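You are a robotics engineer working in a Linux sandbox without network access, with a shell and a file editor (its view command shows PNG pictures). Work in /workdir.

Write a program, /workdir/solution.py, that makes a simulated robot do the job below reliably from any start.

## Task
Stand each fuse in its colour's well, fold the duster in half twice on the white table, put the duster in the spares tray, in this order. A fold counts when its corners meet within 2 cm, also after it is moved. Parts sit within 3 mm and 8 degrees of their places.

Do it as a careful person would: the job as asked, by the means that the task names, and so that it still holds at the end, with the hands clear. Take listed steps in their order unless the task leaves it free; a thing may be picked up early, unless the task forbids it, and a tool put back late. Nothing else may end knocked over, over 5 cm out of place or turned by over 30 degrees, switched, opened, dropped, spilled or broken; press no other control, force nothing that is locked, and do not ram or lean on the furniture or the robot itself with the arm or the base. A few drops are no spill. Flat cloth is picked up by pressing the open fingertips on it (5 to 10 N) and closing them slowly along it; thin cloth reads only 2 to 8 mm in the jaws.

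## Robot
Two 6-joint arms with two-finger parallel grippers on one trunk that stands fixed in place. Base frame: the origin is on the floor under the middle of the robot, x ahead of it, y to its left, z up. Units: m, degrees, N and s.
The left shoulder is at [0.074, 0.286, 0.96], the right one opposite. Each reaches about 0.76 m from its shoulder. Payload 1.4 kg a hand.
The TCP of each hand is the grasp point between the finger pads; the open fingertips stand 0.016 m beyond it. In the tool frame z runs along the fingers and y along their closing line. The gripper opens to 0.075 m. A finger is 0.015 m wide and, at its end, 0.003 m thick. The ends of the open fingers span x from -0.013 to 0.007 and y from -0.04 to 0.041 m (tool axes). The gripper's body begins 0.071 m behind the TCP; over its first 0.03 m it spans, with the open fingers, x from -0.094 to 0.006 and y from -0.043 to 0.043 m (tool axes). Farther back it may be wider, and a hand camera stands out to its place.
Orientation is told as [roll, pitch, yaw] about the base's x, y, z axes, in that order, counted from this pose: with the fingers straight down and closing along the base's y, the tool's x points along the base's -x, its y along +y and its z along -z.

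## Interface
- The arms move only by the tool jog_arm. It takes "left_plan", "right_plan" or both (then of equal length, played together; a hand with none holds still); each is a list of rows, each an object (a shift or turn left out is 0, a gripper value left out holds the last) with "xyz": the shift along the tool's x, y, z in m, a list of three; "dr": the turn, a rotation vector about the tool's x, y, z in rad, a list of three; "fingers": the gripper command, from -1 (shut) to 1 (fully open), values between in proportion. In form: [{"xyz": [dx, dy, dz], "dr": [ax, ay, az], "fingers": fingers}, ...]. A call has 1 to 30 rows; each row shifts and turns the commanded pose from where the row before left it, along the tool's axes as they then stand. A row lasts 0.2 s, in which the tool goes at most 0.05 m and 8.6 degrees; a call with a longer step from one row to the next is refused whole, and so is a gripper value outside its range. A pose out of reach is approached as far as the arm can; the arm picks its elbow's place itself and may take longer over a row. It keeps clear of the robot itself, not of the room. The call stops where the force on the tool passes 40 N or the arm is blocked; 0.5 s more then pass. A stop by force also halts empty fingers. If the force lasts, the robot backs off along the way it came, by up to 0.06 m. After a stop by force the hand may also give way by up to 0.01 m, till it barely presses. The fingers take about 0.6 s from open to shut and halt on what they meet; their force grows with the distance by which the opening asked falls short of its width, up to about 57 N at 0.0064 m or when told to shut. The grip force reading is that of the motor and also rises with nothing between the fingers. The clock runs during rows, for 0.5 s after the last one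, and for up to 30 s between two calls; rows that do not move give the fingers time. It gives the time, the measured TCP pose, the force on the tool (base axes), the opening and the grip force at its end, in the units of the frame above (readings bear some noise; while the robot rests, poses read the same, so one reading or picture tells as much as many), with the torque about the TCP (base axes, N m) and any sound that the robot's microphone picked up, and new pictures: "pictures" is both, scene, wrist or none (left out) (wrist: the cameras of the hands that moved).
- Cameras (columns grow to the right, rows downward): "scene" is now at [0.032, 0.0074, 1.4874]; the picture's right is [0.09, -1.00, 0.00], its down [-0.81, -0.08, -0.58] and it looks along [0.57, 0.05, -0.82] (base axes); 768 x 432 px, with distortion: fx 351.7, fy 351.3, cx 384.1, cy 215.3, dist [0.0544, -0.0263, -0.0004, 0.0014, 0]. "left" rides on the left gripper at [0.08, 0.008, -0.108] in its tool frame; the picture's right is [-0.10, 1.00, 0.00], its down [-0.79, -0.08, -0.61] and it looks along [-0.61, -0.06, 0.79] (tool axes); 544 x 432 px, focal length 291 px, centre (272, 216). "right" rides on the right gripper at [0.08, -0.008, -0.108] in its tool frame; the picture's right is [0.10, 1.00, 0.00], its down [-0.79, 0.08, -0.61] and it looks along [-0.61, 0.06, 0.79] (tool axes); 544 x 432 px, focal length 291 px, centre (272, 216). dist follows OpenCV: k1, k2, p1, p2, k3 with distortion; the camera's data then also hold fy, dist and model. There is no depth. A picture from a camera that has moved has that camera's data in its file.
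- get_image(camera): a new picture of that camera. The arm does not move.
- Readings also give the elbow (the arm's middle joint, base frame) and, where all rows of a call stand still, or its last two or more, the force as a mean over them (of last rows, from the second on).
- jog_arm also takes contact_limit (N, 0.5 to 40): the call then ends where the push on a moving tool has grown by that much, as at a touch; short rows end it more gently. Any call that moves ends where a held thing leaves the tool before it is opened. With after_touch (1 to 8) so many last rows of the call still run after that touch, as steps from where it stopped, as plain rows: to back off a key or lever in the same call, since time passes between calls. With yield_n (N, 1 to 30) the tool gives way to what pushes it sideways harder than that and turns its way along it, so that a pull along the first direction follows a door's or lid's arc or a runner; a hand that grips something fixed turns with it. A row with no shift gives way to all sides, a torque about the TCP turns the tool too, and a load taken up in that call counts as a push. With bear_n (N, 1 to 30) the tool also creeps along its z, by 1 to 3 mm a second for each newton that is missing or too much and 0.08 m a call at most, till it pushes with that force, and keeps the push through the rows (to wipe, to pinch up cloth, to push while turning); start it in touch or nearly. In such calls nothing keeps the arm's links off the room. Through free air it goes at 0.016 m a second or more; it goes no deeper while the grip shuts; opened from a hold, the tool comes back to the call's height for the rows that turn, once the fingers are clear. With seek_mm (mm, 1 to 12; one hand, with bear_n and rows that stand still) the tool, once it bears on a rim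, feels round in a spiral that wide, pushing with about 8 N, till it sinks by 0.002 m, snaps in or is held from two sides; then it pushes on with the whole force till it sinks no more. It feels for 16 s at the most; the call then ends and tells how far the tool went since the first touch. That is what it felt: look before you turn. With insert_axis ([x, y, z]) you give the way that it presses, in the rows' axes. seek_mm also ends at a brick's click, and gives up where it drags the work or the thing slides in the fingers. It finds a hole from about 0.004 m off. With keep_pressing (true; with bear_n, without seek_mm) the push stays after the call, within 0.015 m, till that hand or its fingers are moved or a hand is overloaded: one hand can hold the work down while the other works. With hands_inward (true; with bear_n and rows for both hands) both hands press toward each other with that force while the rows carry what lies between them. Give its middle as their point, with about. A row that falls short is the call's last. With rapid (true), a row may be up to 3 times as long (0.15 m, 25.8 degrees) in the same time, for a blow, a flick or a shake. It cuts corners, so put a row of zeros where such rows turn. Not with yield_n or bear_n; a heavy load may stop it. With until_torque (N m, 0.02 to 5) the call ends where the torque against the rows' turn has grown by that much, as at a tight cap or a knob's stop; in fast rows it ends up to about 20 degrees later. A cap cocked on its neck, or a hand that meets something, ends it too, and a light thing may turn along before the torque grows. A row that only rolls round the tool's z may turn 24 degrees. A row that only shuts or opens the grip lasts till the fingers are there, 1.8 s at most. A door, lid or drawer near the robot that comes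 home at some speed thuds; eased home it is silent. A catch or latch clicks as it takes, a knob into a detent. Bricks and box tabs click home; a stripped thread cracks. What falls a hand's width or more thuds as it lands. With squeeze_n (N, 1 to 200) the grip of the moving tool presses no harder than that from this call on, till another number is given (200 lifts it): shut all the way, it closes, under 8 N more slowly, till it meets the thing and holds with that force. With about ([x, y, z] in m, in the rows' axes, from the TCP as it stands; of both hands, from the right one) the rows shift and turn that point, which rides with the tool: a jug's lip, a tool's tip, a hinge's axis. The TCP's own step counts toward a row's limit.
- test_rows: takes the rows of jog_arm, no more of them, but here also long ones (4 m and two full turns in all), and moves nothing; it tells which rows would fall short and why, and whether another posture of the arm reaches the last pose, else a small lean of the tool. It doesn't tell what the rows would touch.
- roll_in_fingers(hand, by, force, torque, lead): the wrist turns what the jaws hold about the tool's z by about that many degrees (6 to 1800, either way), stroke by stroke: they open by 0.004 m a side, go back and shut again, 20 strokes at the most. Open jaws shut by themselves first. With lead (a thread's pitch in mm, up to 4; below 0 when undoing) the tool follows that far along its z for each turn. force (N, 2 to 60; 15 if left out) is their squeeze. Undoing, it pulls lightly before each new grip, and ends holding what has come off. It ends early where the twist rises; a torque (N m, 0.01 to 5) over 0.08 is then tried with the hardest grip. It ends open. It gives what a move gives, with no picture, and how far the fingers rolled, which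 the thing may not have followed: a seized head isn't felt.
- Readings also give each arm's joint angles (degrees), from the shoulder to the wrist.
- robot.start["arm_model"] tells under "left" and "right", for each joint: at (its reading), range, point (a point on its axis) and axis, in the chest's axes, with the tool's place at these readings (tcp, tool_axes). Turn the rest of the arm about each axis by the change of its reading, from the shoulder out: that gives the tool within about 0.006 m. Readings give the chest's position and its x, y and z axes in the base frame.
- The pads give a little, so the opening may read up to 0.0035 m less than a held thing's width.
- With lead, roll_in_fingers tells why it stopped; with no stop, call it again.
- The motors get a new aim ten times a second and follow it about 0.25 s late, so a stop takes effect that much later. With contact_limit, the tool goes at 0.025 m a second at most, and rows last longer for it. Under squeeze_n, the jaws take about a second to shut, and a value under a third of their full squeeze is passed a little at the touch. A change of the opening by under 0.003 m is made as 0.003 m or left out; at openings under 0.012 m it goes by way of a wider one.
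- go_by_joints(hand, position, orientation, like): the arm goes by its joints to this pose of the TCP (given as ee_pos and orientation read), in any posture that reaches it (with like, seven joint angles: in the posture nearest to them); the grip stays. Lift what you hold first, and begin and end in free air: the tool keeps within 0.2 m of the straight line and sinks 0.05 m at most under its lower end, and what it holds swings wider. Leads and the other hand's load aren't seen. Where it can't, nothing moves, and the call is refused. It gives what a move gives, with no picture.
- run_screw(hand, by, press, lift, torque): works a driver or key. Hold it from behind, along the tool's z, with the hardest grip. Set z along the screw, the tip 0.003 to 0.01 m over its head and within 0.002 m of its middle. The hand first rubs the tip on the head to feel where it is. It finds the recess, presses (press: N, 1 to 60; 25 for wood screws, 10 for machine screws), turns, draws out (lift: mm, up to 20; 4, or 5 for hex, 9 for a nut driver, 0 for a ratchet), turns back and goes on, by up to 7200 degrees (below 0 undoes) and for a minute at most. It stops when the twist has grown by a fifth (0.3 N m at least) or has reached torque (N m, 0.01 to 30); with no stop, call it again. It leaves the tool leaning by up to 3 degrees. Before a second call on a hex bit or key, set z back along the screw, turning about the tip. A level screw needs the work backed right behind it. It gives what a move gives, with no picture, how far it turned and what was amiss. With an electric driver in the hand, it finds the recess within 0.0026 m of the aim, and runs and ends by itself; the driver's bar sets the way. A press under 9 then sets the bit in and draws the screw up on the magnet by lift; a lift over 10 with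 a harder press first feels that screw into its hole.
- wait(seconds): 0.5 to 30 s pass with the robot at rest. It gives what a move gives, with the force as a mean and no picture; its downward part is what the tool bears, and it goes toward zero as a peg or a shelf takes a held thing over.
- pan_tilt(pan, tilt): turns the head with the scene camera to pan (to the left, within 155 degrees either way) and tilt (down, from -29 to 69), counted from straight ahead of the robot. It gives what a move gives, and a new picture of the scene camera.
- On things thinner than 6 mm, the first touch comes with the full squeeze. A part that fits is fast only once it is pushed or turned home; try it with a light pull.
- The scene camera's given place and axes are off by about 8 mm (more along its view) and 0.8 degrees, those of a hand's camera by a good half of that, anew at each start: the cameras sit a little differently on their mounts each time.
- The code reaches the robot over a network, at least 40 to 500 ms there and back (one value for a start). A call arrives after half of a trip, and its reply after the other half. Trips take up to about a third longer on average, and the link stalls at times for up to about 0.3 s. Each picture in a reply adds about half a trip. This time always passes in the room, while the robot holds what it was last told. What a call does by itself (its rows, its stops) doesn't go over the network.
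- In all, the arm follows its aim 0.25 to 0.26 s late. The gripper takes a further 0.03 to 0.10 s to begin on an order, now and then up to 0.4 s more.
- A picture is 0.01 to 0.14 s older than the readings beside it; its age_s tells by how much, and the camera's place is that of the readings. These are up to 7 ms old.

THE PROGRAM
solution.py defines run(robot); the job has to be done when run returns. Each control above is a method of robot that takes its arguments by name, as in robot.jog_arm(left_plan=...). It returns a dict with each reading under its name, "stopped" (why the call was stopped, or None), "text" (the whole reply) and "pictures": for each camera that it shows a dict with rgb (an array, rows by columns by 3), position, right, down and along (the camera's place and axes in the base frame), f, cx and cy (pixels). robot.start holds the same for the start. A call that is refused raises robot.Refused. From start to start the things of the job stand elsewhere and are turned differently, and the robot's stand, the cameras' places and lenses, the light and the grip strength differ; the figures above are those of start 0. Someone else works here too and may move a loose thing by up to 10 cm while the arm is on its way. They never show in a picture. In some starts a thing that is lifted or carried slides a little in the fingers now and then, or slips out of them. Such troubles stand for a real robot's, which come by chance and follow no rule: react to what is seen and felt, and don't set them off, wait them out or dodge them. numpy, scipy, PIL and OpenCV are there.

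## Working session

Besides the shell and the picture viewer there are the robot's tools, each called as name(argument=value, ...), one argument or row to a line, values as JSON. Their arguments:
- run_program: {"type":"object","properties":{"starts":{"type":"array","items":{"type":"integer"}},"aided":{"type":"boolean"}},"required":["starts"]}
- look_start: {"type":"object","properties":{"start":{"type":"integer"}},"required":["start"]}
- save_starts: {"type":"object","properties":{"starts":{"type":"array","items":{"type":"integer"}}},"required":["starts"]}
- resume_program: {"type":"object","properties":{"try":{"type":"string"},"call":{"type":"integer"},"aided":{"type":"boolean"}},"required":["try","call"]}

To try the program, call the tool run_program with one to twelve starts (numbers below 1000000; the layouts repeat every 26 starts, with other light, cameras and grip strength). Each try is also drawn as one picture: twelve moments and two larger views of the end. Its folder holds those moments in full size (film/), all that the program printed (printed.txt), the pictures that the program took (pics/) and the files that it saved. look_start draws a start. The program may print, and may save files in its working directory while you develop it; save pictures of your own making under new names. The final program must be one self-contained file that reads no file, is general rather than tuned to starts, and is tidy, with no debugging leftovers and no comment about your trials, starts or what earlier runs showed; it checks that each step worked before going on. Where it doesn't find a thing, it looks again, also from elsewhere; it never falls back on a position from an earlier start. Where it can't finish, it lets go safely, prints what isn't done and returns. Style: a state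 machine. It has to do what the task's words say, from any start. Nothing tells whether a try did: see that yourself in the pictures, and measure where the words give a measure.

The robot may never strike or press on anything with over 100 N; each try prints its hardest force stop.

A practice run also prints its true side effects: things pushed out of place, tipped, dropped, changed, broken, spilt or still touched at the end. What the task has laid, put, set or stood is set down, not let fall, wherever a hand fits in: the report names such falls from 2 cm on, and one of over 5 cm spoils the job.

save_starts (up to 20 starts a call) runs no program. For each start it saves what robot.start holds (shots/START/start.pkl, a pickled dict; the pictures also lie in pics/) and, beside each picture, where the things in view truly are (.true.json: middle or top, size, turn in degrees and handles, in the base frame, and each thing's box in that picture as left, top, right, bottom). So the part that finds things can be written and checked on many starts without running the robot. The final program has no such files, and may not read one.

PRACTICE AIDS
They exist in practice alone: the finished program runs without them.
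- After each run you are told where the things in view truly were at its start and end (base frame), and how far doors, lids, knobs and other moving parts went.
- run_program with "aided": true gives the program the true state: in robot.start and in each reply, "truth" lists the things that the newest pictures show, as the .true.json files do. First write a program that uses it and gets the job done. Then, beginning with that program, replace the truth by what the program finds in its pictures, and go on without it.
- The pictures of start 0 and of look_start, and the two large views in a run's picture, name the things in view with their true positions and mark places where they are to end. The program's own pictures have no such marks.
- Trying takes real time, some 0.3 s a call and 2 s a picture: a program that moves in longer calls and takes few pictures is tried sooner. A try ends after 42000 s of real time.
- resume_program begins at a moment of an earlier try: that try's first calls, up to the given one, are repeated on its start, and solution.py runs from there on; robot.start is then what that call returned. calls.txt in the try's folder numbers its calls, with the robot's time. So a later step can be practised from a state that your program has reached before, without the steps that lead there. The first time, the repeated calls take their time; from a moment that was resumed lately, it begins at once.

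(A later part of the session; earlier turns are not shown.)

View /tmp/m0.png

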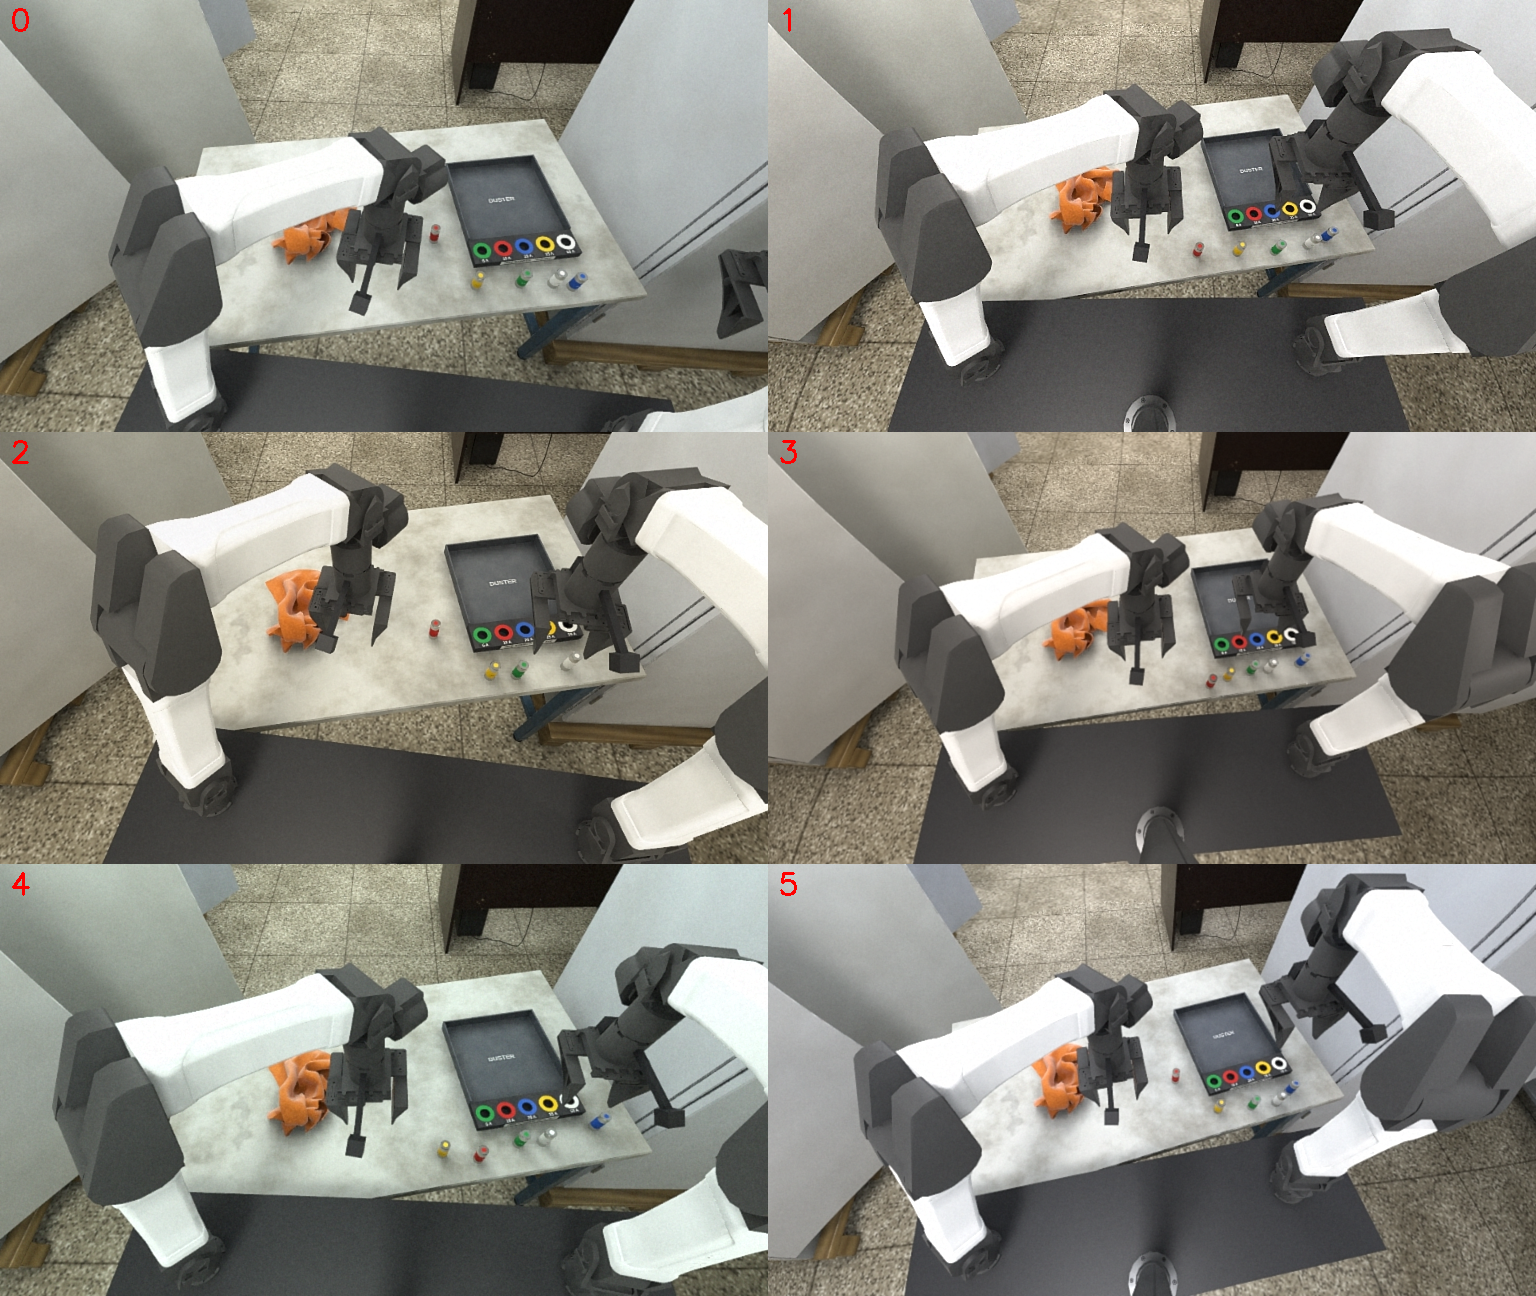

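View /tmp/m1.png

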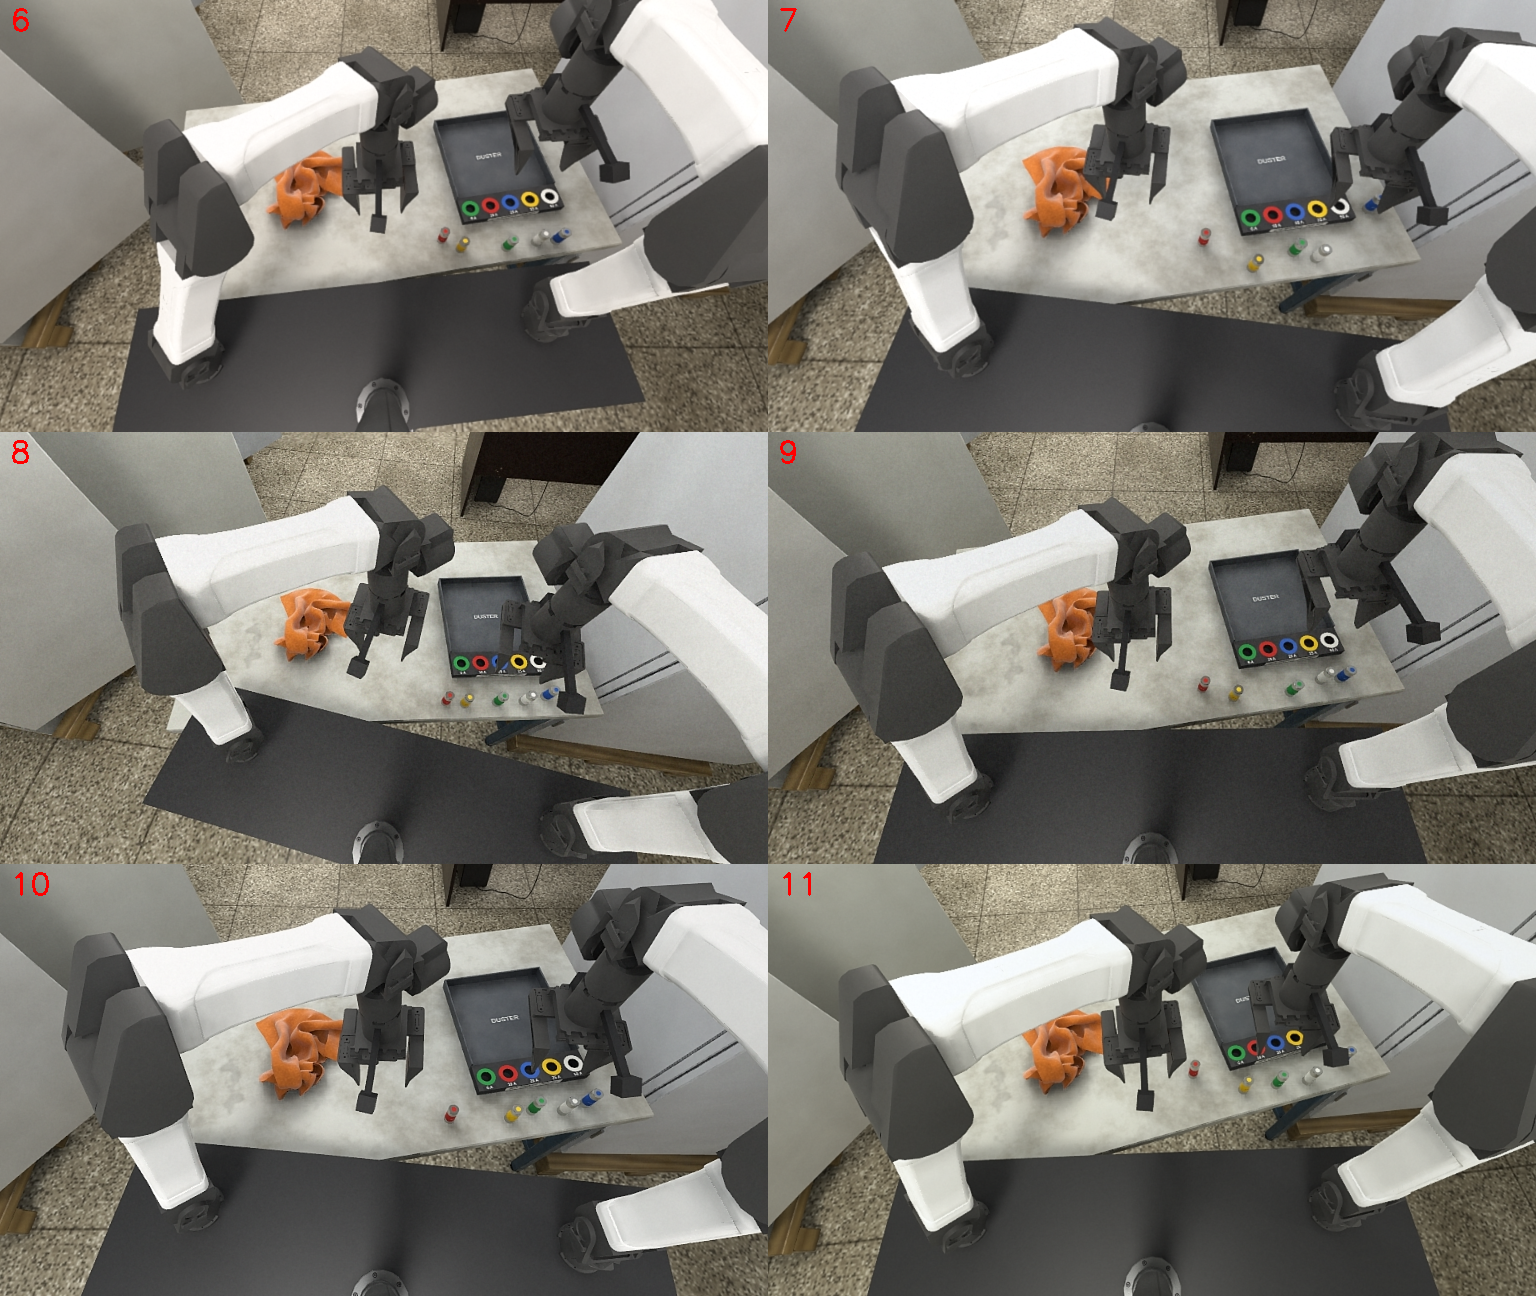

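```bash
mkdir -p /workdir/dev && cd /workdir && cat > dev/base0.py <<'EOF'
import time, pickle
import numpy as np, cv2
from scipy.spatial.transform import Rotation as Rot
R0 = np.diag([-1.0, 1.0, -1.0])
def rpy(r, p, y):
    return Rot.from_euler('xyz', [r, p, y], degrees=True).as_matrix() @ R0
class Bot:
    def __init__(s, robot):
        s.r = robot; s.last = robot.start; s.log=[]
        s.cmd = {h: s.pose(h) for h in ('left', 'right')}
    def pose(s, h):
        return np.array(s.last[h + '_ee_pos']), rpy(*s.last[h + '_orientation'])
    def rows(s, h, p, R, n, fingers=None):
        p0, Ra = s.cmd[h]
        w = Rot.from_matrix(Ra.T @ R).as_rotvec()
        out = []
        for i in range(n):
            Ri = Ra @ Rot.from_rotvec(w * i / n).as_matrix()
            row = {'xyz': (Ri.T @ (p - p0) / n).tolist(), 'dr': (w / n).tolist()}
            if fingers is not None: row['fingers'] = fingers
            out.append(row)
        s.cmd[h] = (np.array(p), R)
        return out
    def move(s, goals, step=0.04, fingers=None, n=None, **kw):
        m = 1
        for h, (p, R) in goals.items():
            p0, Ra = s.cmd[h]
            m = max(m, np.linalg.norm(np.array(p) - p0) / step, np.degrees(Rot.from_matrix(Ra.T @ R).magnitude()) / 8)
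        n = n or int(np.ceil(m))
        plans = {h + '_plan': s.rows(h, np.array(p, float), R, n, fingers) for h, (p, R) in goals.items()}
        s.last = s.r.jog_arm(**plans, **kw)
        s.log.append((dict(s.cmd), s.last))
        for h in goals:
            p, R = s.pose(h)
            print(f"t={s.last['clock']:.1f}", h, 'cmd', s.cmd[h][0].round(4), 'err', ((p - s.cmd[h][0]) * 1000).round(1), np.degrees(Rot.from_matrix(R @ s.cmd[h][1].T).as_rotvec()).round(1), 'F', s.last[h + '_wrist_force'], 'w', s.last[h + '_grip_width'], s.last['stopped'])
        return s.last
EOF
cat dev/base0.py > solution.py; cat >> solution.py <<'EOF'
def run(robot):
    print([a for a in dir(robot) if not a.startswith('_')])
    print(robot.start.get('truth'))
    b = Bot(robot)
    T = {t['name']: t for t in robot.start['truth']}
    r = b.move({'left': ([0.25, 0.5, 0.97], rpy(0,0,20)), 'right': ([0.25, -0.5, 0.97], rpy(0,0,-20))}, pictures='both')
    print(r['text']); print(r.keys())
    r = robot.pan_tilt(pan=0, tilt=60); print(r['text']); b.log.append((None,r))
    d = np.array(T['duster']['centre'])
    b.move({'left': (d+[-0.06,0,0.2], rpy(0,15,0)), 'right': ([0.38, -0.26, 0.9], rpy(0,0,0))}, pictures='wrist')
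    b.move({'left': (d+[-0.08,0,0.12], rpy(0,0,0)), 'right': ([0.46, -0.27, 0.85], rpy(0,0,0))}, pictures='wrist')
    b.move({'left': (d+[-0.08,0,0.12], rpy(0,0,0)), 'right': ([0.49, -0.27, 0.82], rpy(0,0,0))}, pictures='both', fingers=-1, n=5)
    r = robot.test_rows(left_plan=[{'xyz':[-0.3,0,0]}]); print(r['text']); print(r.keys())
    pickle.dump(b.log, open('log.pkl','wb'))
EOF
```

```text
(no output)
```

run_program(
  starts=[0],
  aided=true,
)

```text
start 0: the program ran to its end; ended at 9 s after 6 calls; force stops 0; side effects: none; picture: runs/004_start0/film.png
truly, at the start (base frame, m): green spare fuse middle [0.397, -0.263, 0.769], turned -96.0 degrees; red spare fuse middle [0.496, -0.064, 0.769], turned -45.0 degrees; blue spare fuse middle [0.402, -0.377, 0.769], turned -85.0 degrees; yellow spare fuse middle [0.382, -0.162, 0.769], turned -106.0 degrees; white spare fuse middle [0.405, -0.336, 0.769], turned -78.0 degrees; duster middle [0.502, 0.25, 0.762], its own corners [[0.434, 0.33, 0.741], [0.428, 0.2, 0.768], [0.493, 0.147, 0.741], [0.597, 0.379, 0.741]], 29% lying open; white table top [0.581, 0.05, 0.74], turned -77.0 degrees; spares tray top [0.642, -0.243, 0.744], turned -77.0 degrees
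truly, at the end (base frame, m): green spare fuse middle [0.397, -0.263, 0.769], turned -96.0 degrees; red spare fuse middle [0.496, -0.064, 0.769], turned -45.0 degrees; blue spare fuse middle [0.402, -0.377, 0.769], turned -85.0 degrees; yellow spare fuse middle [0.382, -0.162, 0.769], turned -106.0 degrees; white spare fuse middle [0.405, -0.336, 0.769], turned -78.0 degrees; duster middle [0.502, 0.25, 0.762], its own corners [[0.434, 0.33, 0.741], [0.428, 0.2, 0.768], [0.493, 0.147, 0.741], [0.597, 0.379, 0.741]], 29% lying open; white table top [0.581, 0.05, 0.74], turned -77.0 degrees; spares tray top [0.642, -0.243, 0.744], turned -77.0 degrees; spares tray middle [0.612, -0.25, 0.755], turned -77.0 degrees
int angles: [-42.9, 9.0, 0.0, 97.1, 74.3, 90.2, -23.2]
right_elbow: [0.105, -0.3422, 1.221]
left joints allow a turn about the tool's z of: [90.0, -150.0]
right joints allow a turn about the tool's z of: [150.0, -100.0]
chest position: [0.0001, -0.0, 0.9599]
chest axes: [[1.0, 0.0, 0.0], [0.0, 1.0, 0.0], [0.0, 0.0, 1.0]]
head pan, tilt: [5.4, 54.8]
dict_keys(['stopped', 'text', 'clock', 'left_ee_pos', 'left_orientation', 'left_wrist_force', 'left_ft_torque', 'left_grip_width', 'left_gripper_force', 'left_joint angles', 'left_elbow', 'right_ee_pos', 'right_orientation', 'right_wrist_force', 'right_ft_torque', 'right_grip_width', 'right_gripper_force', 'right_joint angles', 'right_elbow', "left joints allow a turn about the tool's z of", "right joints allow a turn about the tool's z of", 'chest position', 'chest axes', 'head pan, tilt', 'truth', 'pictures'])
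clock: 4.3
left_ee_pos: [0.2501, 0.5007, 0.9709]
left_orientation: [0.7, -0.6, 20.1]
left_wrist_force: [-0.9, -0.5, -0.8]
left_ft_torque: [0.0, 0.0, -0.01]
left_grip_width: 0.075
left_gripper_force: 0.1
left_joint angles: [-42.8, 8.9, 0.0, 97.0, 73.3, 90.4, -22.8]
left_elbow: [0.105, 0.341, 1.221]
right_ee_pos: [0.246, -0.4982, 0.9705]
right_orientation: [-0.1, 0.5, -19.7]
right_wrist_force: [-1.0, 1.2, 0.1]
right_ft_torque: [-0.02, -0.03, 0.0]
right_grip_width: 0.075
right_gripper_force: 0.1
right_joint angles: [-43.0, 9.0, 0.0, 97.1, 74.3, 90.3, -23.3]
right_elbow: [0.105, -0.3422, 1.221]
chest position: [0.0001, -0.0, 0.9599]
chest axes: [[1.0, 0.0, 0.0], [0.0, 1.0, 0.0], [0.0, 0.0, 1.0]]
head pan, tilt: [-0.1, 60.0]
t=6.1 left cmd [0.442 0.25  0.962] err [-61.2  79.2   4.1] [ 1.  -5.7  6. ] F [-2.4, 0.2, -0.7] w 0.075 None
t=6.1 right cmd [ 0.38 -0.26  0.9 ] err [-35.8 -59.3  17.9] [ 0.2  0.7 -4.8] F [-1.9, 0.9, -0.6] w 0.075 None
t=7.4 left cmd [0.422 0.25  0.882] err [-54.2  78.   -1.7] [ 0.7 -4.2  6. ] F [2.1, 0.4, -0.4] w 0.075 None
t=7.4 right cmd [ 0.46 -0.27  0.85] err [-37.  -63.2  20. ] [ 0.2  0.3 -5.1] F [-1.5, 0.7, -0.1] w 0.075 None
t=9.1 left cmd [0.422 0.25  0.882] err [-54.7  78.4  -2.6] [ 0.7 -4.3  6.1] F [0.2, -0.2, 0.2] w 0.0 None
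t=9.1 right cmd [ 0.49 -0.27  0.82] err [-36.8 -67.6  20.9] [ 0.1  0.2 -5.1] F [-2.5, 0.1, 0.0] w 0.0 None
left hand would fall short: row 1 (row 1: joint 4 at its end (1 is at the shoulder); short by 0.128 m and 0.0 degrees; no clear posture reaches the last pose from here)
dict_keys(['stopped', 'text', 'left hand would fall short', 'truth', 'pictures'])
```

```bash
cd /workdir; ls -R runs/004_start0; cat runs/004_start0/calls.txt | cut -c1-300; head -c 3500 runs/004_start0/printed.txt
```

```text
runs/004_start0:
calls.txt
film
film.png
log.pkl
pics
printed.txt
solution.py

runs/004_start0/film:
00_0s.png
01_0s.png
02_3s.png
03_3s.png
04_3s.png
05_4s.png
06_4s.png
07_9s.png
08_9s.png
09_9s.png
10_9s.png
11_9s.png

runs/004_start0/pics:
000_left.json
000_left.png
000_right.json
000_right.png
000_scene.json
000_scene.png
001_left.json
001_left.png
001_right.json
001_right.png
001_scene.json
001_scene.png
002_scene.json
002_scene.png
003_left.json
003_left.png
003_right.json
003_right.png
004_left.json
004_left.png
004_right.json
004_right.png
005_left.json
005_left.png
005_right.json
005_right.png
005_scene.json
005_scene.png
1 3.0 s jog_arm
2 4.3 s pan_tilt
3 6.1 s jog_arm
4 7.4 s jog_arm
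5 9.1 s jog_arm
6 9.3 s test_rows
['Refused', 'start']
[{'name': 'green spare fuse', 'centre': [0.397, -0.263, 0.769], 'size': [0.022, 0.022, 0.058], 'yaw': -96.0, 'tilt': 0, 'foot_top_z': [0.74, 0.798]}, {'name': 'red spare fuse', 'centre': [0.496, -0.064, 0.769], 'size': [0.022, 0.022, 0.058], 'yaw': -45.0, 'tilt': 0, 'foot_top_z': [0.74, 0.798]}, {'name': 'blue spare fuse', 'centre': [0.402, -0.377, 0.769], 'size': [0.022, 0.022, 0.058], 'yaw': -85.0, 'tilt': 0, 'foot_top_z': [0.74, 0.798]}, {'name': 'yellow spare fuse', 'centre': [0.382, -0.162, 0.769], 'size': [0.022, 0.022, 0.058], 'yaw': -106.0, 'tilt': 0, 'foot_top_z': [0.74, 0.798]}, {'name': 'white spare fuse', 'centre': [0.405, -0.336, 0.769], 'size': [0.022, 0.022, 0.058], 'yaw': -78.0, 'tilt': 0, 'foot_top_z': [0.74, 0.798]}, {'name': 'duster', 'centre': [0.502, 0.25, 0.762], 'corners': [[0.597, 0.379, 0.741], [0.393, 0.283, 0.741], [0.493, 0.147, 0.741], [0.61, 0.165, 0.756]], 'top_z': 0.818, 'own_corners': [[0.434, 0.33, 0.741], [0.428, 0.2, 0.768], [0.493, 0.147, 0.741], [0.597, 0.379, 0.741]], 'lies_open': 0.29}, {'name': 'white table', 'top': [0.581, 0.05, 0.74], 'size': [1.06, 0.59], 'yaw': -77.0}, {'name': 'spares tray', 'top': [0.642, -0.243, 0.744], 'size': [0.246, 0.248], 'yaw': -77.0}]
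t=3.0 left cmd [0.25 0.5  0.97] err [-0.1  0.5  0.5] [ 0.8 -0.4  0. ] F [-1.8, -2.4, -1.5] w 0.075 None
t=3.0 right cmd [ 0.25 -0.5   0.97] err [-3.7  2.   0.5] [0.2 0.5 0.3] F [-1.1, 1.4, -0.3] w 0.075 None
clock: 3.0
left_ee_pos: [0.2499, 0.5005, 0.9705]
left_orientation: [0.6, -0.6, 20.0]
left_wrist_force: [-1.8, -2.4, -1.5]
left_ft_torque: [0.04, -0.01, 0.01]
left_grip_width: 0.075
left_gripper_force: 0.0
left_joint angles: [-42.8, 8.9, 0.0, 97.1, 73.3, 90.3, -22.8]
left_elbow: [0.1039, 0.341, 1.2209]
right_ee_pos: [0.2463, -0.498, 0.9705]
right_orientation: [0.0, 0.5, -19.7]
right_wrist_force: [-1.1, 1.4, -0.3]
right_ft_torque: [-0.02, 0.02, 0.0]
right_grip_width: 0.075
right_gripper_force: 0.2
right_joint angles: [-42.9, 9.0, 0.0, 97.1, 74.3, 90.2, -23.2]
right_elbow: [0.105, -0.3422, 1.221]
left joints allow a turn about the tool's z of: [90.0, -150.0]
right joints allow a turn about the tool's z of: [150.0, -100.0]
chest position: [0.0001, -0.0, 0.9599]
chest axes: [[1.0, 0.0, 0.0], [0.0, 1.0, 0.0], [0.0, 0.0, 1.0]]
head pan, tilt: [5.4, 54.8]
dict_keys(['stopped', 'text', 'clock', 'left_ee_pos', 'left_orientation', 'left_wrist_force', 'left_ft_torque', 'left_grip_width', 'left_gripper_force', 'left_joint angles', 'left_elbow', 'right_ee_pos', 'right_orientation', 'right_wrist_force', 'right_ft_torque', 'right_grip_width', 'right_gripper_force', 'right_joint angles', 'right_elbow', "left joints allow a turn about the tool's z of", "right joints allow a turn about the tool's z of", 'chest position', 'chest axes', 'head pan, tilt', 'truth', 'pictures'])
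clock: 4.3
left_ee_pos: [0.2501, 0.5007, 0.9709]
left_orientation: [0.7, -0.6, 20.1]
left_wrist_force: [-0.9, -0.5, -0.8]
left_ft_torque: [0.0, 0.0, -0.01]
left_grip_width: 0.075
left_gripper_force: 0.1
left_joint angles: [-42.8, 8.9, 0.0, 97.0, 73.3, 90.4, -22.8]
left_elbow: [0.105, 0.341, 1.221]
right_ee_pos: [0.246, -0.4982, 0.9705]
right_orientation: [-0.1, 0.5, -19.7]
right_wrist_force: [-1.0, 1.2, 0.1]
right_ft_torque: [-0.02, -0.03, 0.0]
right_grip_width: 0.075
right_gripper_force: 0.1
right_joint angles: [-43.0, 9.0, 0.0, 97.1, 74.3, 90.3, -23.3]
right_elbow: [0.105, -0.3422, 1.221]
chest position: [0.0001, -0.0, 0.9599]
chest axes: [[1.0, 0.0, 0.0], [
```

View /workdir/runs/004_start0/film.png

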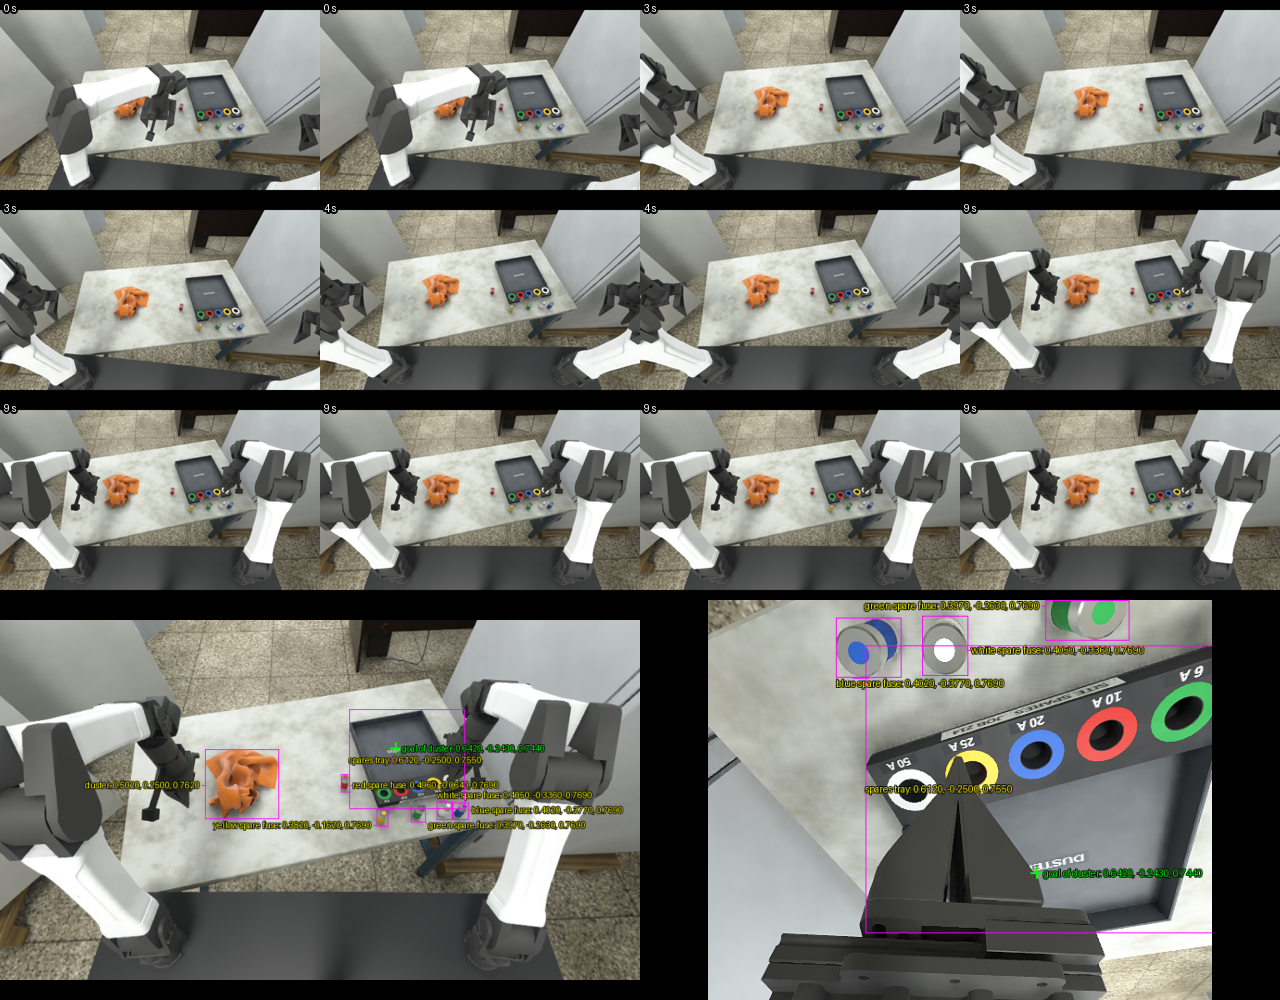

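```bash
cd /workdir; python3 -c "
import pickle
L=pickle.load(open('runs/004_start0/log.pkl','rb'))
for i in (2,3,4):
    print(L[i][1]['text']); print('--')
" | grep -v -E "chest|elbow|torque|gripper_force"
```

```text
clock: 6.1
left_ee_pos: [0.3808, 0.3292, 0.9661]
left_orientation: [0.7, 9.3, 6.2]
left_wrist_force: [-2.4, 0.2, -0.7]
left_grip_width: 0.075
left_joint angles: [-5.1, 30.0, 0.0, 72.0, 87.2, 90.6, 1.1]
left hand out of reach, approached as far as the arm can: row 6 (row 6: joint 4 at its end (1 is at the shoulder); short by 0.02 m and 2.0 degrees)
right_ee_pos: [0.3442, -0.3193, 0.9179]
right_orientation: [0.2, 0.7, -4.8]
right_wrist_force: [-1.9, 0.9, -0.6]
right_grip_width: 0.075
right_joint angles: [-4.2, 14.5, 0.0, 102.5, 63.6, 89.7, 0.7]
left joints allow a turn about the tool's z of: [120.0, -120.0]
right joints allow a turn about the tool's z of: [120.0, -120.0]
head pan, tilt: [-0.1, 60.0]
--
clock: 7.4
left_ee_pos: [0.3678, 0.328, 0.8803]
left_orientation: [0.5, -4.2, 6.0]
left_wrist_force: [2.1, 0.4, -0.4]
left_grip_width: 0.075
left_joint angles: [-5.1, 17.5, 0.0, 106.8, 51.5, 90.5, 1.0]
right_ee_pos: [0.423, -0.3332, 0.87]
right_orientation: [0.2, 0.3, -5.1]
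right_wrist_force: [-1.5, 0.7, -0.1]
right_grip_width: 0.075
right_joint angles: [-5.3, 33.9, 0.0, 85.8, 60.6, 89.8, -0.3]
left joints allow a turn about the tool's z of: [120.0, -120.0]
right joints allow a turn about the tool's z of: [120.0, -120.0]
head pan, tilt: [-0.1, 60.0]
--
clock: 9.1
left_ee_pos: [0.3673, 0.3284, 0.8794]
left_orientation: [0.5, -4.3, 6.1]
left_wrist_force: [0.2, -0.2, 0.2]
left_grip_width: 0.0
left_joint angles: [-5.1, 17.3, 0.0, 107.3, 51.1, 90.6, 1.0]
right_ee_pos: [0.4532, -0.3376, 0.8409]
right_orientation: [0.1, 0.2, -5.1]
right_wrist_force: [-2.5, 0.1, 0.0]
right_grip_width: 0.0
right_joint angles: [-5.5, 42.6, 0.0, 78.0, 59.6, 89.9, -0.4]
left joints allow a turn about the tool's z of: [120.0, -120.0]
right joints allow a turn about the tool's z of: [120.0, -120.0]
head pan, tilt: [-0.1, 60.0]
--
```

```bash
cd /workdir; python3 -c "
import cv2,numpy as np
p='runs/004_start0/pics/'
s=cv2.imread(p+'005_scene.png')
a=cv2.resize(s[140:270,230:370],None,fx=5,fy=5,interpolation=cv2.INTER_CUBIC)
l=cv2.imread(p+'004_left.png')[::-1,::-1]; l=cv2.resize(l,None,fx=1.5,fy=1.5,interpolation=cv2.INTER_CUBIC)
cv2.imwrite('/tmp/a.png',np.hstack([a[:648],l]))
"
```

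```text
(no output)
```

View /tmp/a.png

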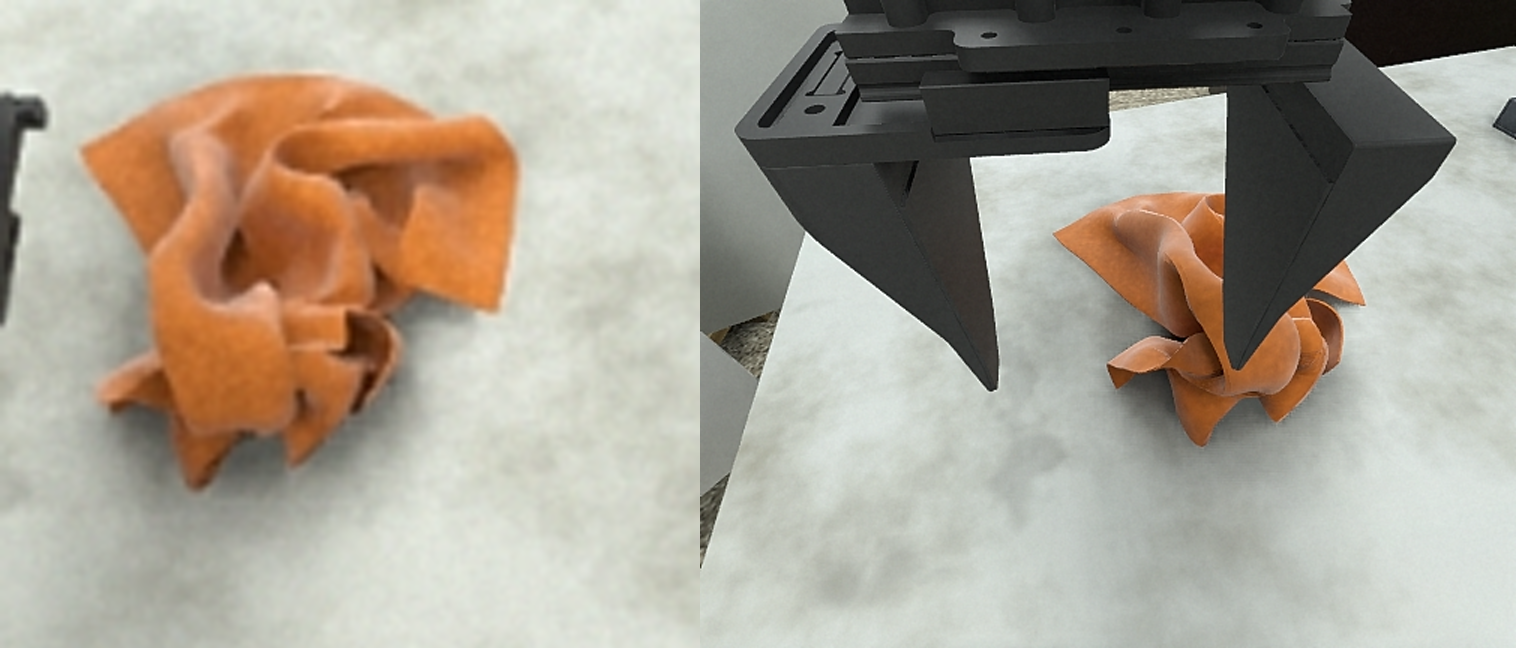

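```bash
cd /workdir && cat > dev/lib.py <<'EOF'
import time, pickle
import numpy as np, cv2
from scipy.spatial.transform import Rotation as Rot
HANDS = ('left', 'right')
DOWN = np.diag([-1.0, 1.0, -1.0])
UP = np.array([0, 0, 1.0])
BASE = {'left': np.array([0.06, 0.3, 0.96]), 'right': np.array([0.06, -0.3, 0.96])}
def rpy(r, p, y):
    return Rot.from_euler('xyz', [r, p, y], degrees=True).as_matrix() @ DOWN
def unit(v):
    v = np.asarray(v, float); return v / max(np.linalg.norm(v), 1e-12)
def heading(v): return np.degrees(np.arctan2(v[1], v[0]))
def along(deg): return np.array([np.cos(np.radians(deg)), np.sin(np.radians(deg)), 0])
def joints(hand, p, R):
    wrist = p + R @ [-0.044, 0, -0.167] - BASE[hand]
    out = unit([wrist[0], wrist[1], 0]); side = np.cross(UP, out)
    link = unit(R[:, 2] - side * (R[:, 2] @ side))
    r, z = wrist @ out - 0.02 - 0.0735 * (link @ out), wrist[2] - 0.0735 * link[2]
    c = (r * r + z * z - 0.264 ** 2 - 0.2523 ** 2) / (2 * 0.264 * 0.2523)
    if abs(c) > 1: return None
    bend = np.arccos(c)
    sh = np.degrees(np.arctan2(r, z) - np.arctan2(0.2523 * np.sin(bend), 0.264 + 0.2523 * c))
    el = np.degrees(bend) + 13.76
    pitch = np.degrees(np.arctan2(link @ out, link[2])) % 360 - sh - el
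    sway = np.degrees(np.arcsin(R[:, 2] @ side))
    x0 = np.cross(side, link)
    roll = np.degrees(np.arctan2(np.cross(x0, R[:, 0]) @ R[:, 2], x0 @ R[:, 0]))
    return np.array([heading(out), sh, el, pitch, sway, roll])
def reachable(hand, p, R, elbow=35):
    q = joints(hand, np.asarray(p, float), R)
    return q is not None and q[1] < 112 and elbow < q[2] < 168 and abs(q[3]) < 84 and abs(q[4]) < 80 and abs(q[5]) < 113
class View:
    def __init__(s, pic):
        s.rgb = pic.get('rgb'); s.pos = np.array(pic['position'], float)
        u, _, vt = np.linalg.svd(np.array([pic['right'], pic['down'], pic['along']], float).T)
        s.R = u @ vt
        s.K = np.array([[pic['f'], 0, pic['cx']], [0, pic.get('fy', pic['f']), pic['cy']], [0, 0, 1.0]])
        s.dist = np.array(pic.get('dist', np.zeros(5)), float)
    def project(s, P):
        P = np.asarray(P, float); c = (P.reshape(-1, 3) - s.pos) @ s.R
        return cv2.projectPoints(c, np.zeros(3), np.zeros(3), s.K, s.dist)[0].reshape(P.shape[:-1] + (2,)) - 0.5
    def ray(s, px):
        px = np.asarray(px, float) + 0.5
        n = cv2.undistortPoints(px.reshape(-1, 1, 2), s.K, s.dist).reshape(-1, 2)
        return (np.c_[n, np.ones(len(n))] @ s.R.T).reshape(px.shape[:-1] + (3,))
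    def at_height(s, px, z):
        d = s.ray(px); return s.pos + d * ((z - s.pos[2]) / d[..., 2])[..., None]
def finger_cmd(w): return float(np.clip(w / 0.0375 - 1, -1, 1))
class Bot:
    def __init__(s, robot):
        s.r = robot; s.last = robot.start; s.log = []; s.T = {}; s.note(robot.start)
    def note(s, r, tag=''):
        if 'left_ee_pos' in r: s.last = r
        for t in r.get('truth') or []: s.T[t['name']] = t
        s.log.append((tag, {k: ({c: {a: b for a, b in p.items() if a != 'rgb'} for c, p in v.items()} if k == 'pictures' else v) for k, v in r.items()}))
        return r
    def pose(s, h):
        return np.array(s.last[h + '_ee_pos']), rpy(*s.last[h + '_orientation'])
    def show(s, hands, tag=''):
        r = s.last
        extra = [l for l in r['text'].split('\n') if not any(l.startswith(k) for k in ('clock', 'left_', 'right_', 'chest', 'head', 'left joints', 'right joints'))]
        for h in hands:
            print(f"#{len(s.log)-1} t={r['clock']:.1f}", tag, h, r[h + '_ee_pos'], r[h + '_orientation'], 'F', r[h + '_wrist_force'], 'w', r[h + '_grip_width'], r[h + '_gripper_force'], r['stopped'] or '', *extra)
    def jog(s, tag='', **kw):
        s.note(s.r.jog_arm(**kw), tag); s.show([h for h in HANDS if h + '_plan' in kw], tag); return s.last
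    def path(s, paths, step=0.04, width=None, hold=0, tag='', **kw):
        m = len(next(iter(paths.values())))
        cur = {h: s.pose(h) for h in paths}; rows = {h: [] for h in paths}
        steps = step if isinstance(step, (list, tuple)) else [step] * m
        for k in range(m):
            n = 1
            for h in paths:
                p, R = paths[h][k]; R = cur[h][1] if R is None else R
                n = max(n, np.linalg.norm(np.array(p) - cur[h][0]) / steps[k], np.degrees(Rot.from_matrix(cur[h][1].T @ R).magnitude()) / (24 if kw.get('rapid') else 8))
            n = int(np.ceil(n))
            for h in paths:
                p, R = paths[h][k]; p = np.array(p, float); p0, Ra = cur[h]; R = Ra if R is None else R
                w = Rot.from_matrix(Ra.T @ R).as_rotvec()
                if not reachable(h, p, R, 20): print('  !! unreachable', h, p.round(3), joints(h, p, R))
                for i in range(n):
                    Ri = Ra @ Rot.from_rotvec(w * i / n).as_matrix()
                    rows[h].append({'xyz': (Ri.T @ (p - p0) / n).tolist(), 'dr': (w / n).tolist()})
                cur[h] = (p, R)
        for h in paths:
            rows[h] += [{'xyz': [0, 0, 0]} for _ in range(hold)]
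            if width is not None: rows[h][0]['fingers'] = finger_cmd(width)
        n = len(next(iter(rows.values()))); pics = kw.pop('pictures', 'none')
        for a in range(0, n, 30):
            s.jog(tag, **{h + '_plan': rows[h][a:a + 30] for h in paths}, pictures=pics if a + 30 >= n else 'none', **kw)
        return s.last
    def move(s, goals, **kw): return s.path({h: [g] for h, g in goals.items()}, **kw)
    def shift(s, d, **kw): return s.move({h: (s.pose(h)[0] + v, None) for h, v in d.items()}, **kw)
    def pic(s, cam):
        r = s.note(s.r.get_image(camera=cam), 'pic'); print(f'#{len(s.log)-1} pic', cam, s.duster()); return View(r['pictures'][cam])
    def duster(s):
        d = s.T.get('duster'); return (d.get('own_corners'), d.get('lies_open'), d.get('top_z')) if d else None
    def save(s): pickle.dump(s.log, open('log.pkl', 'wb'))
def leaning(hand, p, yaw, lean0=0, elbow=40):
    for lean in range(lean0, 60, 2):
        if reachable(hand, p, rpy(0, -lean, yaw), elbow): break
    return rpy(0, -lean, yaw)
EOF
python3 - <<'EOF'
import sys; sys.path.insert(0,'/workdir/dev')
from lib import *
import pickle
L=pickle.load(open('/workdir/runs/004_start0/log.pkl','rb'))
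for c,r in L:
    for h in HANDS:
        print(h, joints(h,np.array(r[h+'_ee_pos']),rpy(*r[h+'_orientation'])).round(1), r[h+'_joint angles'])
v=View(L[1][1]['pictures']['scene'])
im=v.rgb
col=im[:,384].astype(int).sum(1); print([(i,col[i]) for i in range(320,370,3)])
for z in (0.86,0.88,0.9,0.919): print(z, v.at_height([384,352.],z))
EOF
```

```text
left [42.8  8.9 97.  73.3  0.3 22.8] [-42.8, 8.9, 0.0, 97.1, 73.3, 90.3, -22.8]
right [-43.    9.1  97.   74.4  -0.2 -23.3] [-42.9, 9.0, 0.0, 97.1, 74.3, 90.2, -23.2]
left [42.8  8.9 96.9 73.4  0.4 22.7] [-42.8, 8.9, 0.0, 97.0, 73.3, 90.4, -22.8]
right [-43.    9.   97.1  74.4  -0.3 -23.3] [-43.0, 9.0, 0.0, 97.1, 74.3, 90.3, -23.3]
left [ 5.1 30.1 71.9 87.3  0.5 -1.1] [-5.1, 30.0, 0.0, 72.0, 87.2, 90.6, 1.1]
right [ -4.1  14.5 102.5  63.7   0.2   0.7] [-4.2, 14.5, 0.0, 102.5, 63.6, 89.7, 0.7]
left [  5.   17.4 106.9  51.5   0.6  -1. ] [-5.1, 17.5, 0.0, 106.8, 51.5, 90.5, 1.0]
right [-5.3 33.9 85.8 60.7  0.2 -0.2] [-5.3, 33.9, 0.0, 85.8, 60.6, 89.8, -0.3]
left [  5.1  17.3 107.2  51.2   0.6  -1. ] [-5.1, 17.3, 0.0, 107.3, 51.1, 90.6, 1.0]
right [-5.5 42.5 78.1 59.5  0.1 -0.4] [-5.5, 42.6, 0.0, 78.0, 59.6, 89.9, -0.4]
[(320, np.int64(293)), (323, np.int64(303)), (326, np.int64(203)), (329, np.int64(206)), (332, np.int64(211)), (335, np.int64(203)), (338, np.int64(211)), (341, np.int64(212)), (344, np.int64(213)), (347, np.int64(211)), (350, np.int64(208)), (353, np.int64(210)), (356, np.int64(214)), (359, np.int64(209)), (362, np.int64(208)), (365, np.int64(209)), (368, np.int64(216))]
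0.86 [ 1.21685174e-01 -7.90579995e-04  8.60000000e-01]
0.88 [ 1.18594596e-01 -7.68321172e-04  8.80000000e-01]
0.9 [ 1.15504019e-01 -7.46062348e-04  9.00000000e-01]
0.919 [ 1.12567970e-01 -7.24916466e-04  9.19000000e-01]
```

```bash
cd /workdir && cat > dev/e1.py <<'EOF'
def run(robot):
    b = Bot(robot)
    C = np.array(b.T['duster']['own_corners']); mid = np.array(b.T['duster']['centre'])
    print(C)
    gl = C[3] + 0.02*unit((mid-C[3])*[1,1,0]); gr = C[2] + 0.02*unit([1,0.5,0])
    gl[2] = gr[2] = 0.757
    Rl = leaning('left', gl, 20); Rr = leaning('right', gr, 45)
    b.move({'left': (gl+[0,0,0.12], Rl), 'right': (gr+[0,0,0.12], Rr)}, width=0.04, pictures='both')
    b.move({'left': (gl+[0,0,0.03], Rl), 'right': (gr+[0,0,0.03], Rr)}, hold=2, pictures='wrist')
    for h,g,R in (('left',gl,Rl),('right',gr,Rr)):
        b.move({h: (g-[0,0,0.025], R)}, step=0.005, contact_limit=5, pictures='wrist', tag='touch')
        rows = [{'xyz':[0,0,0]}]*3 + [{'xyz':[0,0,0], 'fingers': finger_cmd(w)} for w in np.linspace(0.036,0,10)] + [{'xyz':[0,0,0]}]*3
        b.jog('pinch', **{h+'_plan': rows}, bear_n=6, pictures='wrist')
    b.shift({h: [0,0,0.04] for h in HANDS}, step=0.02, pictures='both')
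    print(b.duster())
    b.save()
EOF
cat dev/lib.py dev/e1.py > solution.py
```

```text
(no output)
```

run_program(
  starts=[4],
  aided=true,
)

```text
start 4: the program ran to its end; ended at 24 s after 7 calls; force stops 0; side effects: kit cloth is still touched; picture: runs/005_start4/film.png
truly, at the start (base frame, m): green spare fuse middle [0.323, -0.283, 0.769], turned -110.0 degrees; red spare fuse middle [0.284, -0.19, 0.769], turned -66.0 degrees; blue spare fuse middle [0.373, -0.461, 0.769], turned -56.0 degrees; yellow spare fuse middle [0.292, -0.111, 0.769], turned -104.0 degrees; white spare fuse middle [0.33, -0.337, 0.769], turned -80.0 degrees; duster middle [0.428, 0.215, 0.762], its own corners [[0.36, 0.296, 0.741], [0.353, 0.166, 0.768], [0.418, 0.112, 0.741], [0.524, 0.343, 0.741]], 29% lying open; white table top [0.504, 0.014, 0.74], turned -78.0 degrees; spares tray top [0.563, -0.28, 0.744], turned -78.0 degrees; spares tray middle [0.532, -0.286, 0.755], turned -78.0 degrees
truly, at the end (base frame, m): green spare fuse middle [0.323, -0.283, 0.769], turned -110.0 degrees; blue spare fuse middle [0.373, -0.461, 0.769], turned -56.0 degrees; yellow spare fuse middle [0.292, -0.111, 0.769], turned -104.0 degrees; white spare fuse middle [0.33, -0.337, 0.769], turned -80.0 degrees; duster middle [0.432, 0.222, 0.761], its own corners [[0.361, 0.296, 0.741], [0.354, 0.167, 0.77], [0.44, 0.124, 0.754], [0.517, 0.326, 0.77]], 28% lying open; spares tray top [0.563, -0.28, 0.744], turned -78.0 degrees; spares tray middle [0.532, -0.286, 0.755], turned -78.0 degrees
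[[0.36  0.296 0.741]
 [0.353 0.166 0.768]
 [0.418 0.112 0.741]
 [0.524 0.343 0.741]]
  !! unreachable right [0.436 0.121 0.877] None
#1 t=3.2  left [0.5124, 0.3252, 0.8804] [0.5, -0.9, 19.9] F [-4.2, -0.3, -0.6] w 0.0401 0.1  right hand out of reach, approached as far as the arm can: row 12 (row 12: the arm can't take that pose from this posture; short by 0.004 m and 0.0 degrees)
#1 t=3.2  right [0.436, 0.1191, 0.8789] [0.7, -22.6, 43.9] F [0.7, 1.0, -0.4] w 0.0401 0.0  right hand out of reach, approached as far as the arm can: row 12 (row 12: the arm can't take that pose from this posture; short by 0.004 m and 0.0 degrees)
#2 t=5.2  left [0.5128, 0.3278, 0.7913] [0.0, -0.2, 20.1] F [-0.7, -0.5, -0.5] w 0.0401 0.1 
#2 t=5.2  right [0.4372, 0.1211, 0.7934] [0.1, -22.2, 44.8] F [0.8, -0.9, 0.3] w 0.0401 0.1 
#3 t=7.8 touch left [0.5088, 0.3261, 0.7586] [0.0, 0.9, 20.1] F [-0.5, -1.2, 0.9] w 0.0401 0.0 stopped in row 8 (left hand): the force on the tool changed by as much as was asked; the commanded pose now lies on the row's line, as far along as the tool got stopped in row 8 (left hand): the force on the tool changed by as much as was asked; the commanded pose now lies on the row's line, as far along as the tool got
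#4 t=12.5 pinch left [0.5112, 0.3225, 0.759] [-1.4, 0.9, 19.8] F [2.2, -0.5, 0.6] w 0.0036 0.0 stopped in row 12 (left hand): the held thing left the tool; the commanded pose is now the measured one stopped in row 12 (left hand): the held thing left the tool; the commanded pose is now the measured one
#5 t=15.7 touch right [0.4418, 0.1261, 0.7623] [0.3, -24.0, 44.6] F [0.2, 0.2, 2.9] w 0.0401 0.1 stopped in row 12 (right hand): the force on the tool changed by as much as was asked; the commanded pose now lies on the row's line, as far along as the tool got stopped in row 12 (right hand): the force on the tool changed by as much as was asked; the commanded pose now lies on the row's line, as far along as the tool got
#6 t=21.9 pinch right [0.4623, 0.1488, 0.7609] [0.6, -28.0, 44.4] F [-2.1, -2.7, 6.2] w 0.0024 49.5 
#7 t=23.4  left [0.508, 0.3229, 0.7877] [-1.1, 1.8, 19.9] F [-0.1, 0.0, -0.8] w 0.0036 0.1 
#7 t=23.4  right [0.4541, 0.1394, 0.7722] [0.4, -24.1, 44.6] F [-1.0, -1.5, 0.2] w 0.0024 49.8 
([[0.361, 0.295, 0.741], [0.354, 0.167, 0.77], [0.44, 0.124, 0.754], [0.517, 0.326, 0.77]], 0.28, 0.813)
```

```bash
cd /workdir; cat > dev/mos.py <<'EOF'
import sys,cv2,numpy as np,os
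# usage: mos.py run cols scale name[:x0,y0,x1,y1] ...
run,cols,sc=sys.argv[1],int(sys.argv[2]),float(sys.argv[3])
import glob
d=glob.glob(f'/workdir/runs/{run}*')[0]
ims=[]
for n in sys.argv[4:]:
    crop=None
    if ':' in n: n,c=n.split(':'); crop=list(map(int,c.split(',')))
    num,cam=n[:-1],{'s':'scene','l':'left','r':'right'}[n[-1]]
    f=f'{d}/pics/{int(num):03d}_{cam}.png'
    if not os.path.exists(f): print('missing',f); continue
    im=cv2.imread(f)
    if crop: im=im[crop[1]:crop[3],crop[0]:crop[2]]
    k=432*sc/im.shape[0]
    im=cv2.resize(im,None,fx=k,fy=k,interpolation=cv2.INTER_CUBIC if k>1 else cv2.INTER_AREA)
    cv2.putText(im,n,(5,20),0,0.6,(0,0,255),2); ims.append(im)
rows=[np.hstack(ims[i:i+cols]) for i in range(0,len(ims),cols)]
W=max(r.shape[1] for r in rows)
cv2.imwrite('/tmp/a.png',np.vstack([np.pad(r,((0,0),(0,W-r.shape[1]),(0,0))) for r in rows]))
EOF
ls runs/005_start4/pics/*.png | xargs -n1 basename | tr '\n' ' '; python3 dev/mos.py 005 3 0.9 3l 4l 7l 5r 6r 7r
```

```text
000_left.png 000_right.png 000_scene.png 001_left.png 001_right.png 001_scene.png 002_left.png 002_right.png 003_left.png 004_left.png 006_right.png 007_right.png 009_left.png 009_right.png 009_scene.png missing /workdir/runs/005_start4/pics/007_left.png
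missing /workdir/runs/005_start4/pics/005_right.png
```

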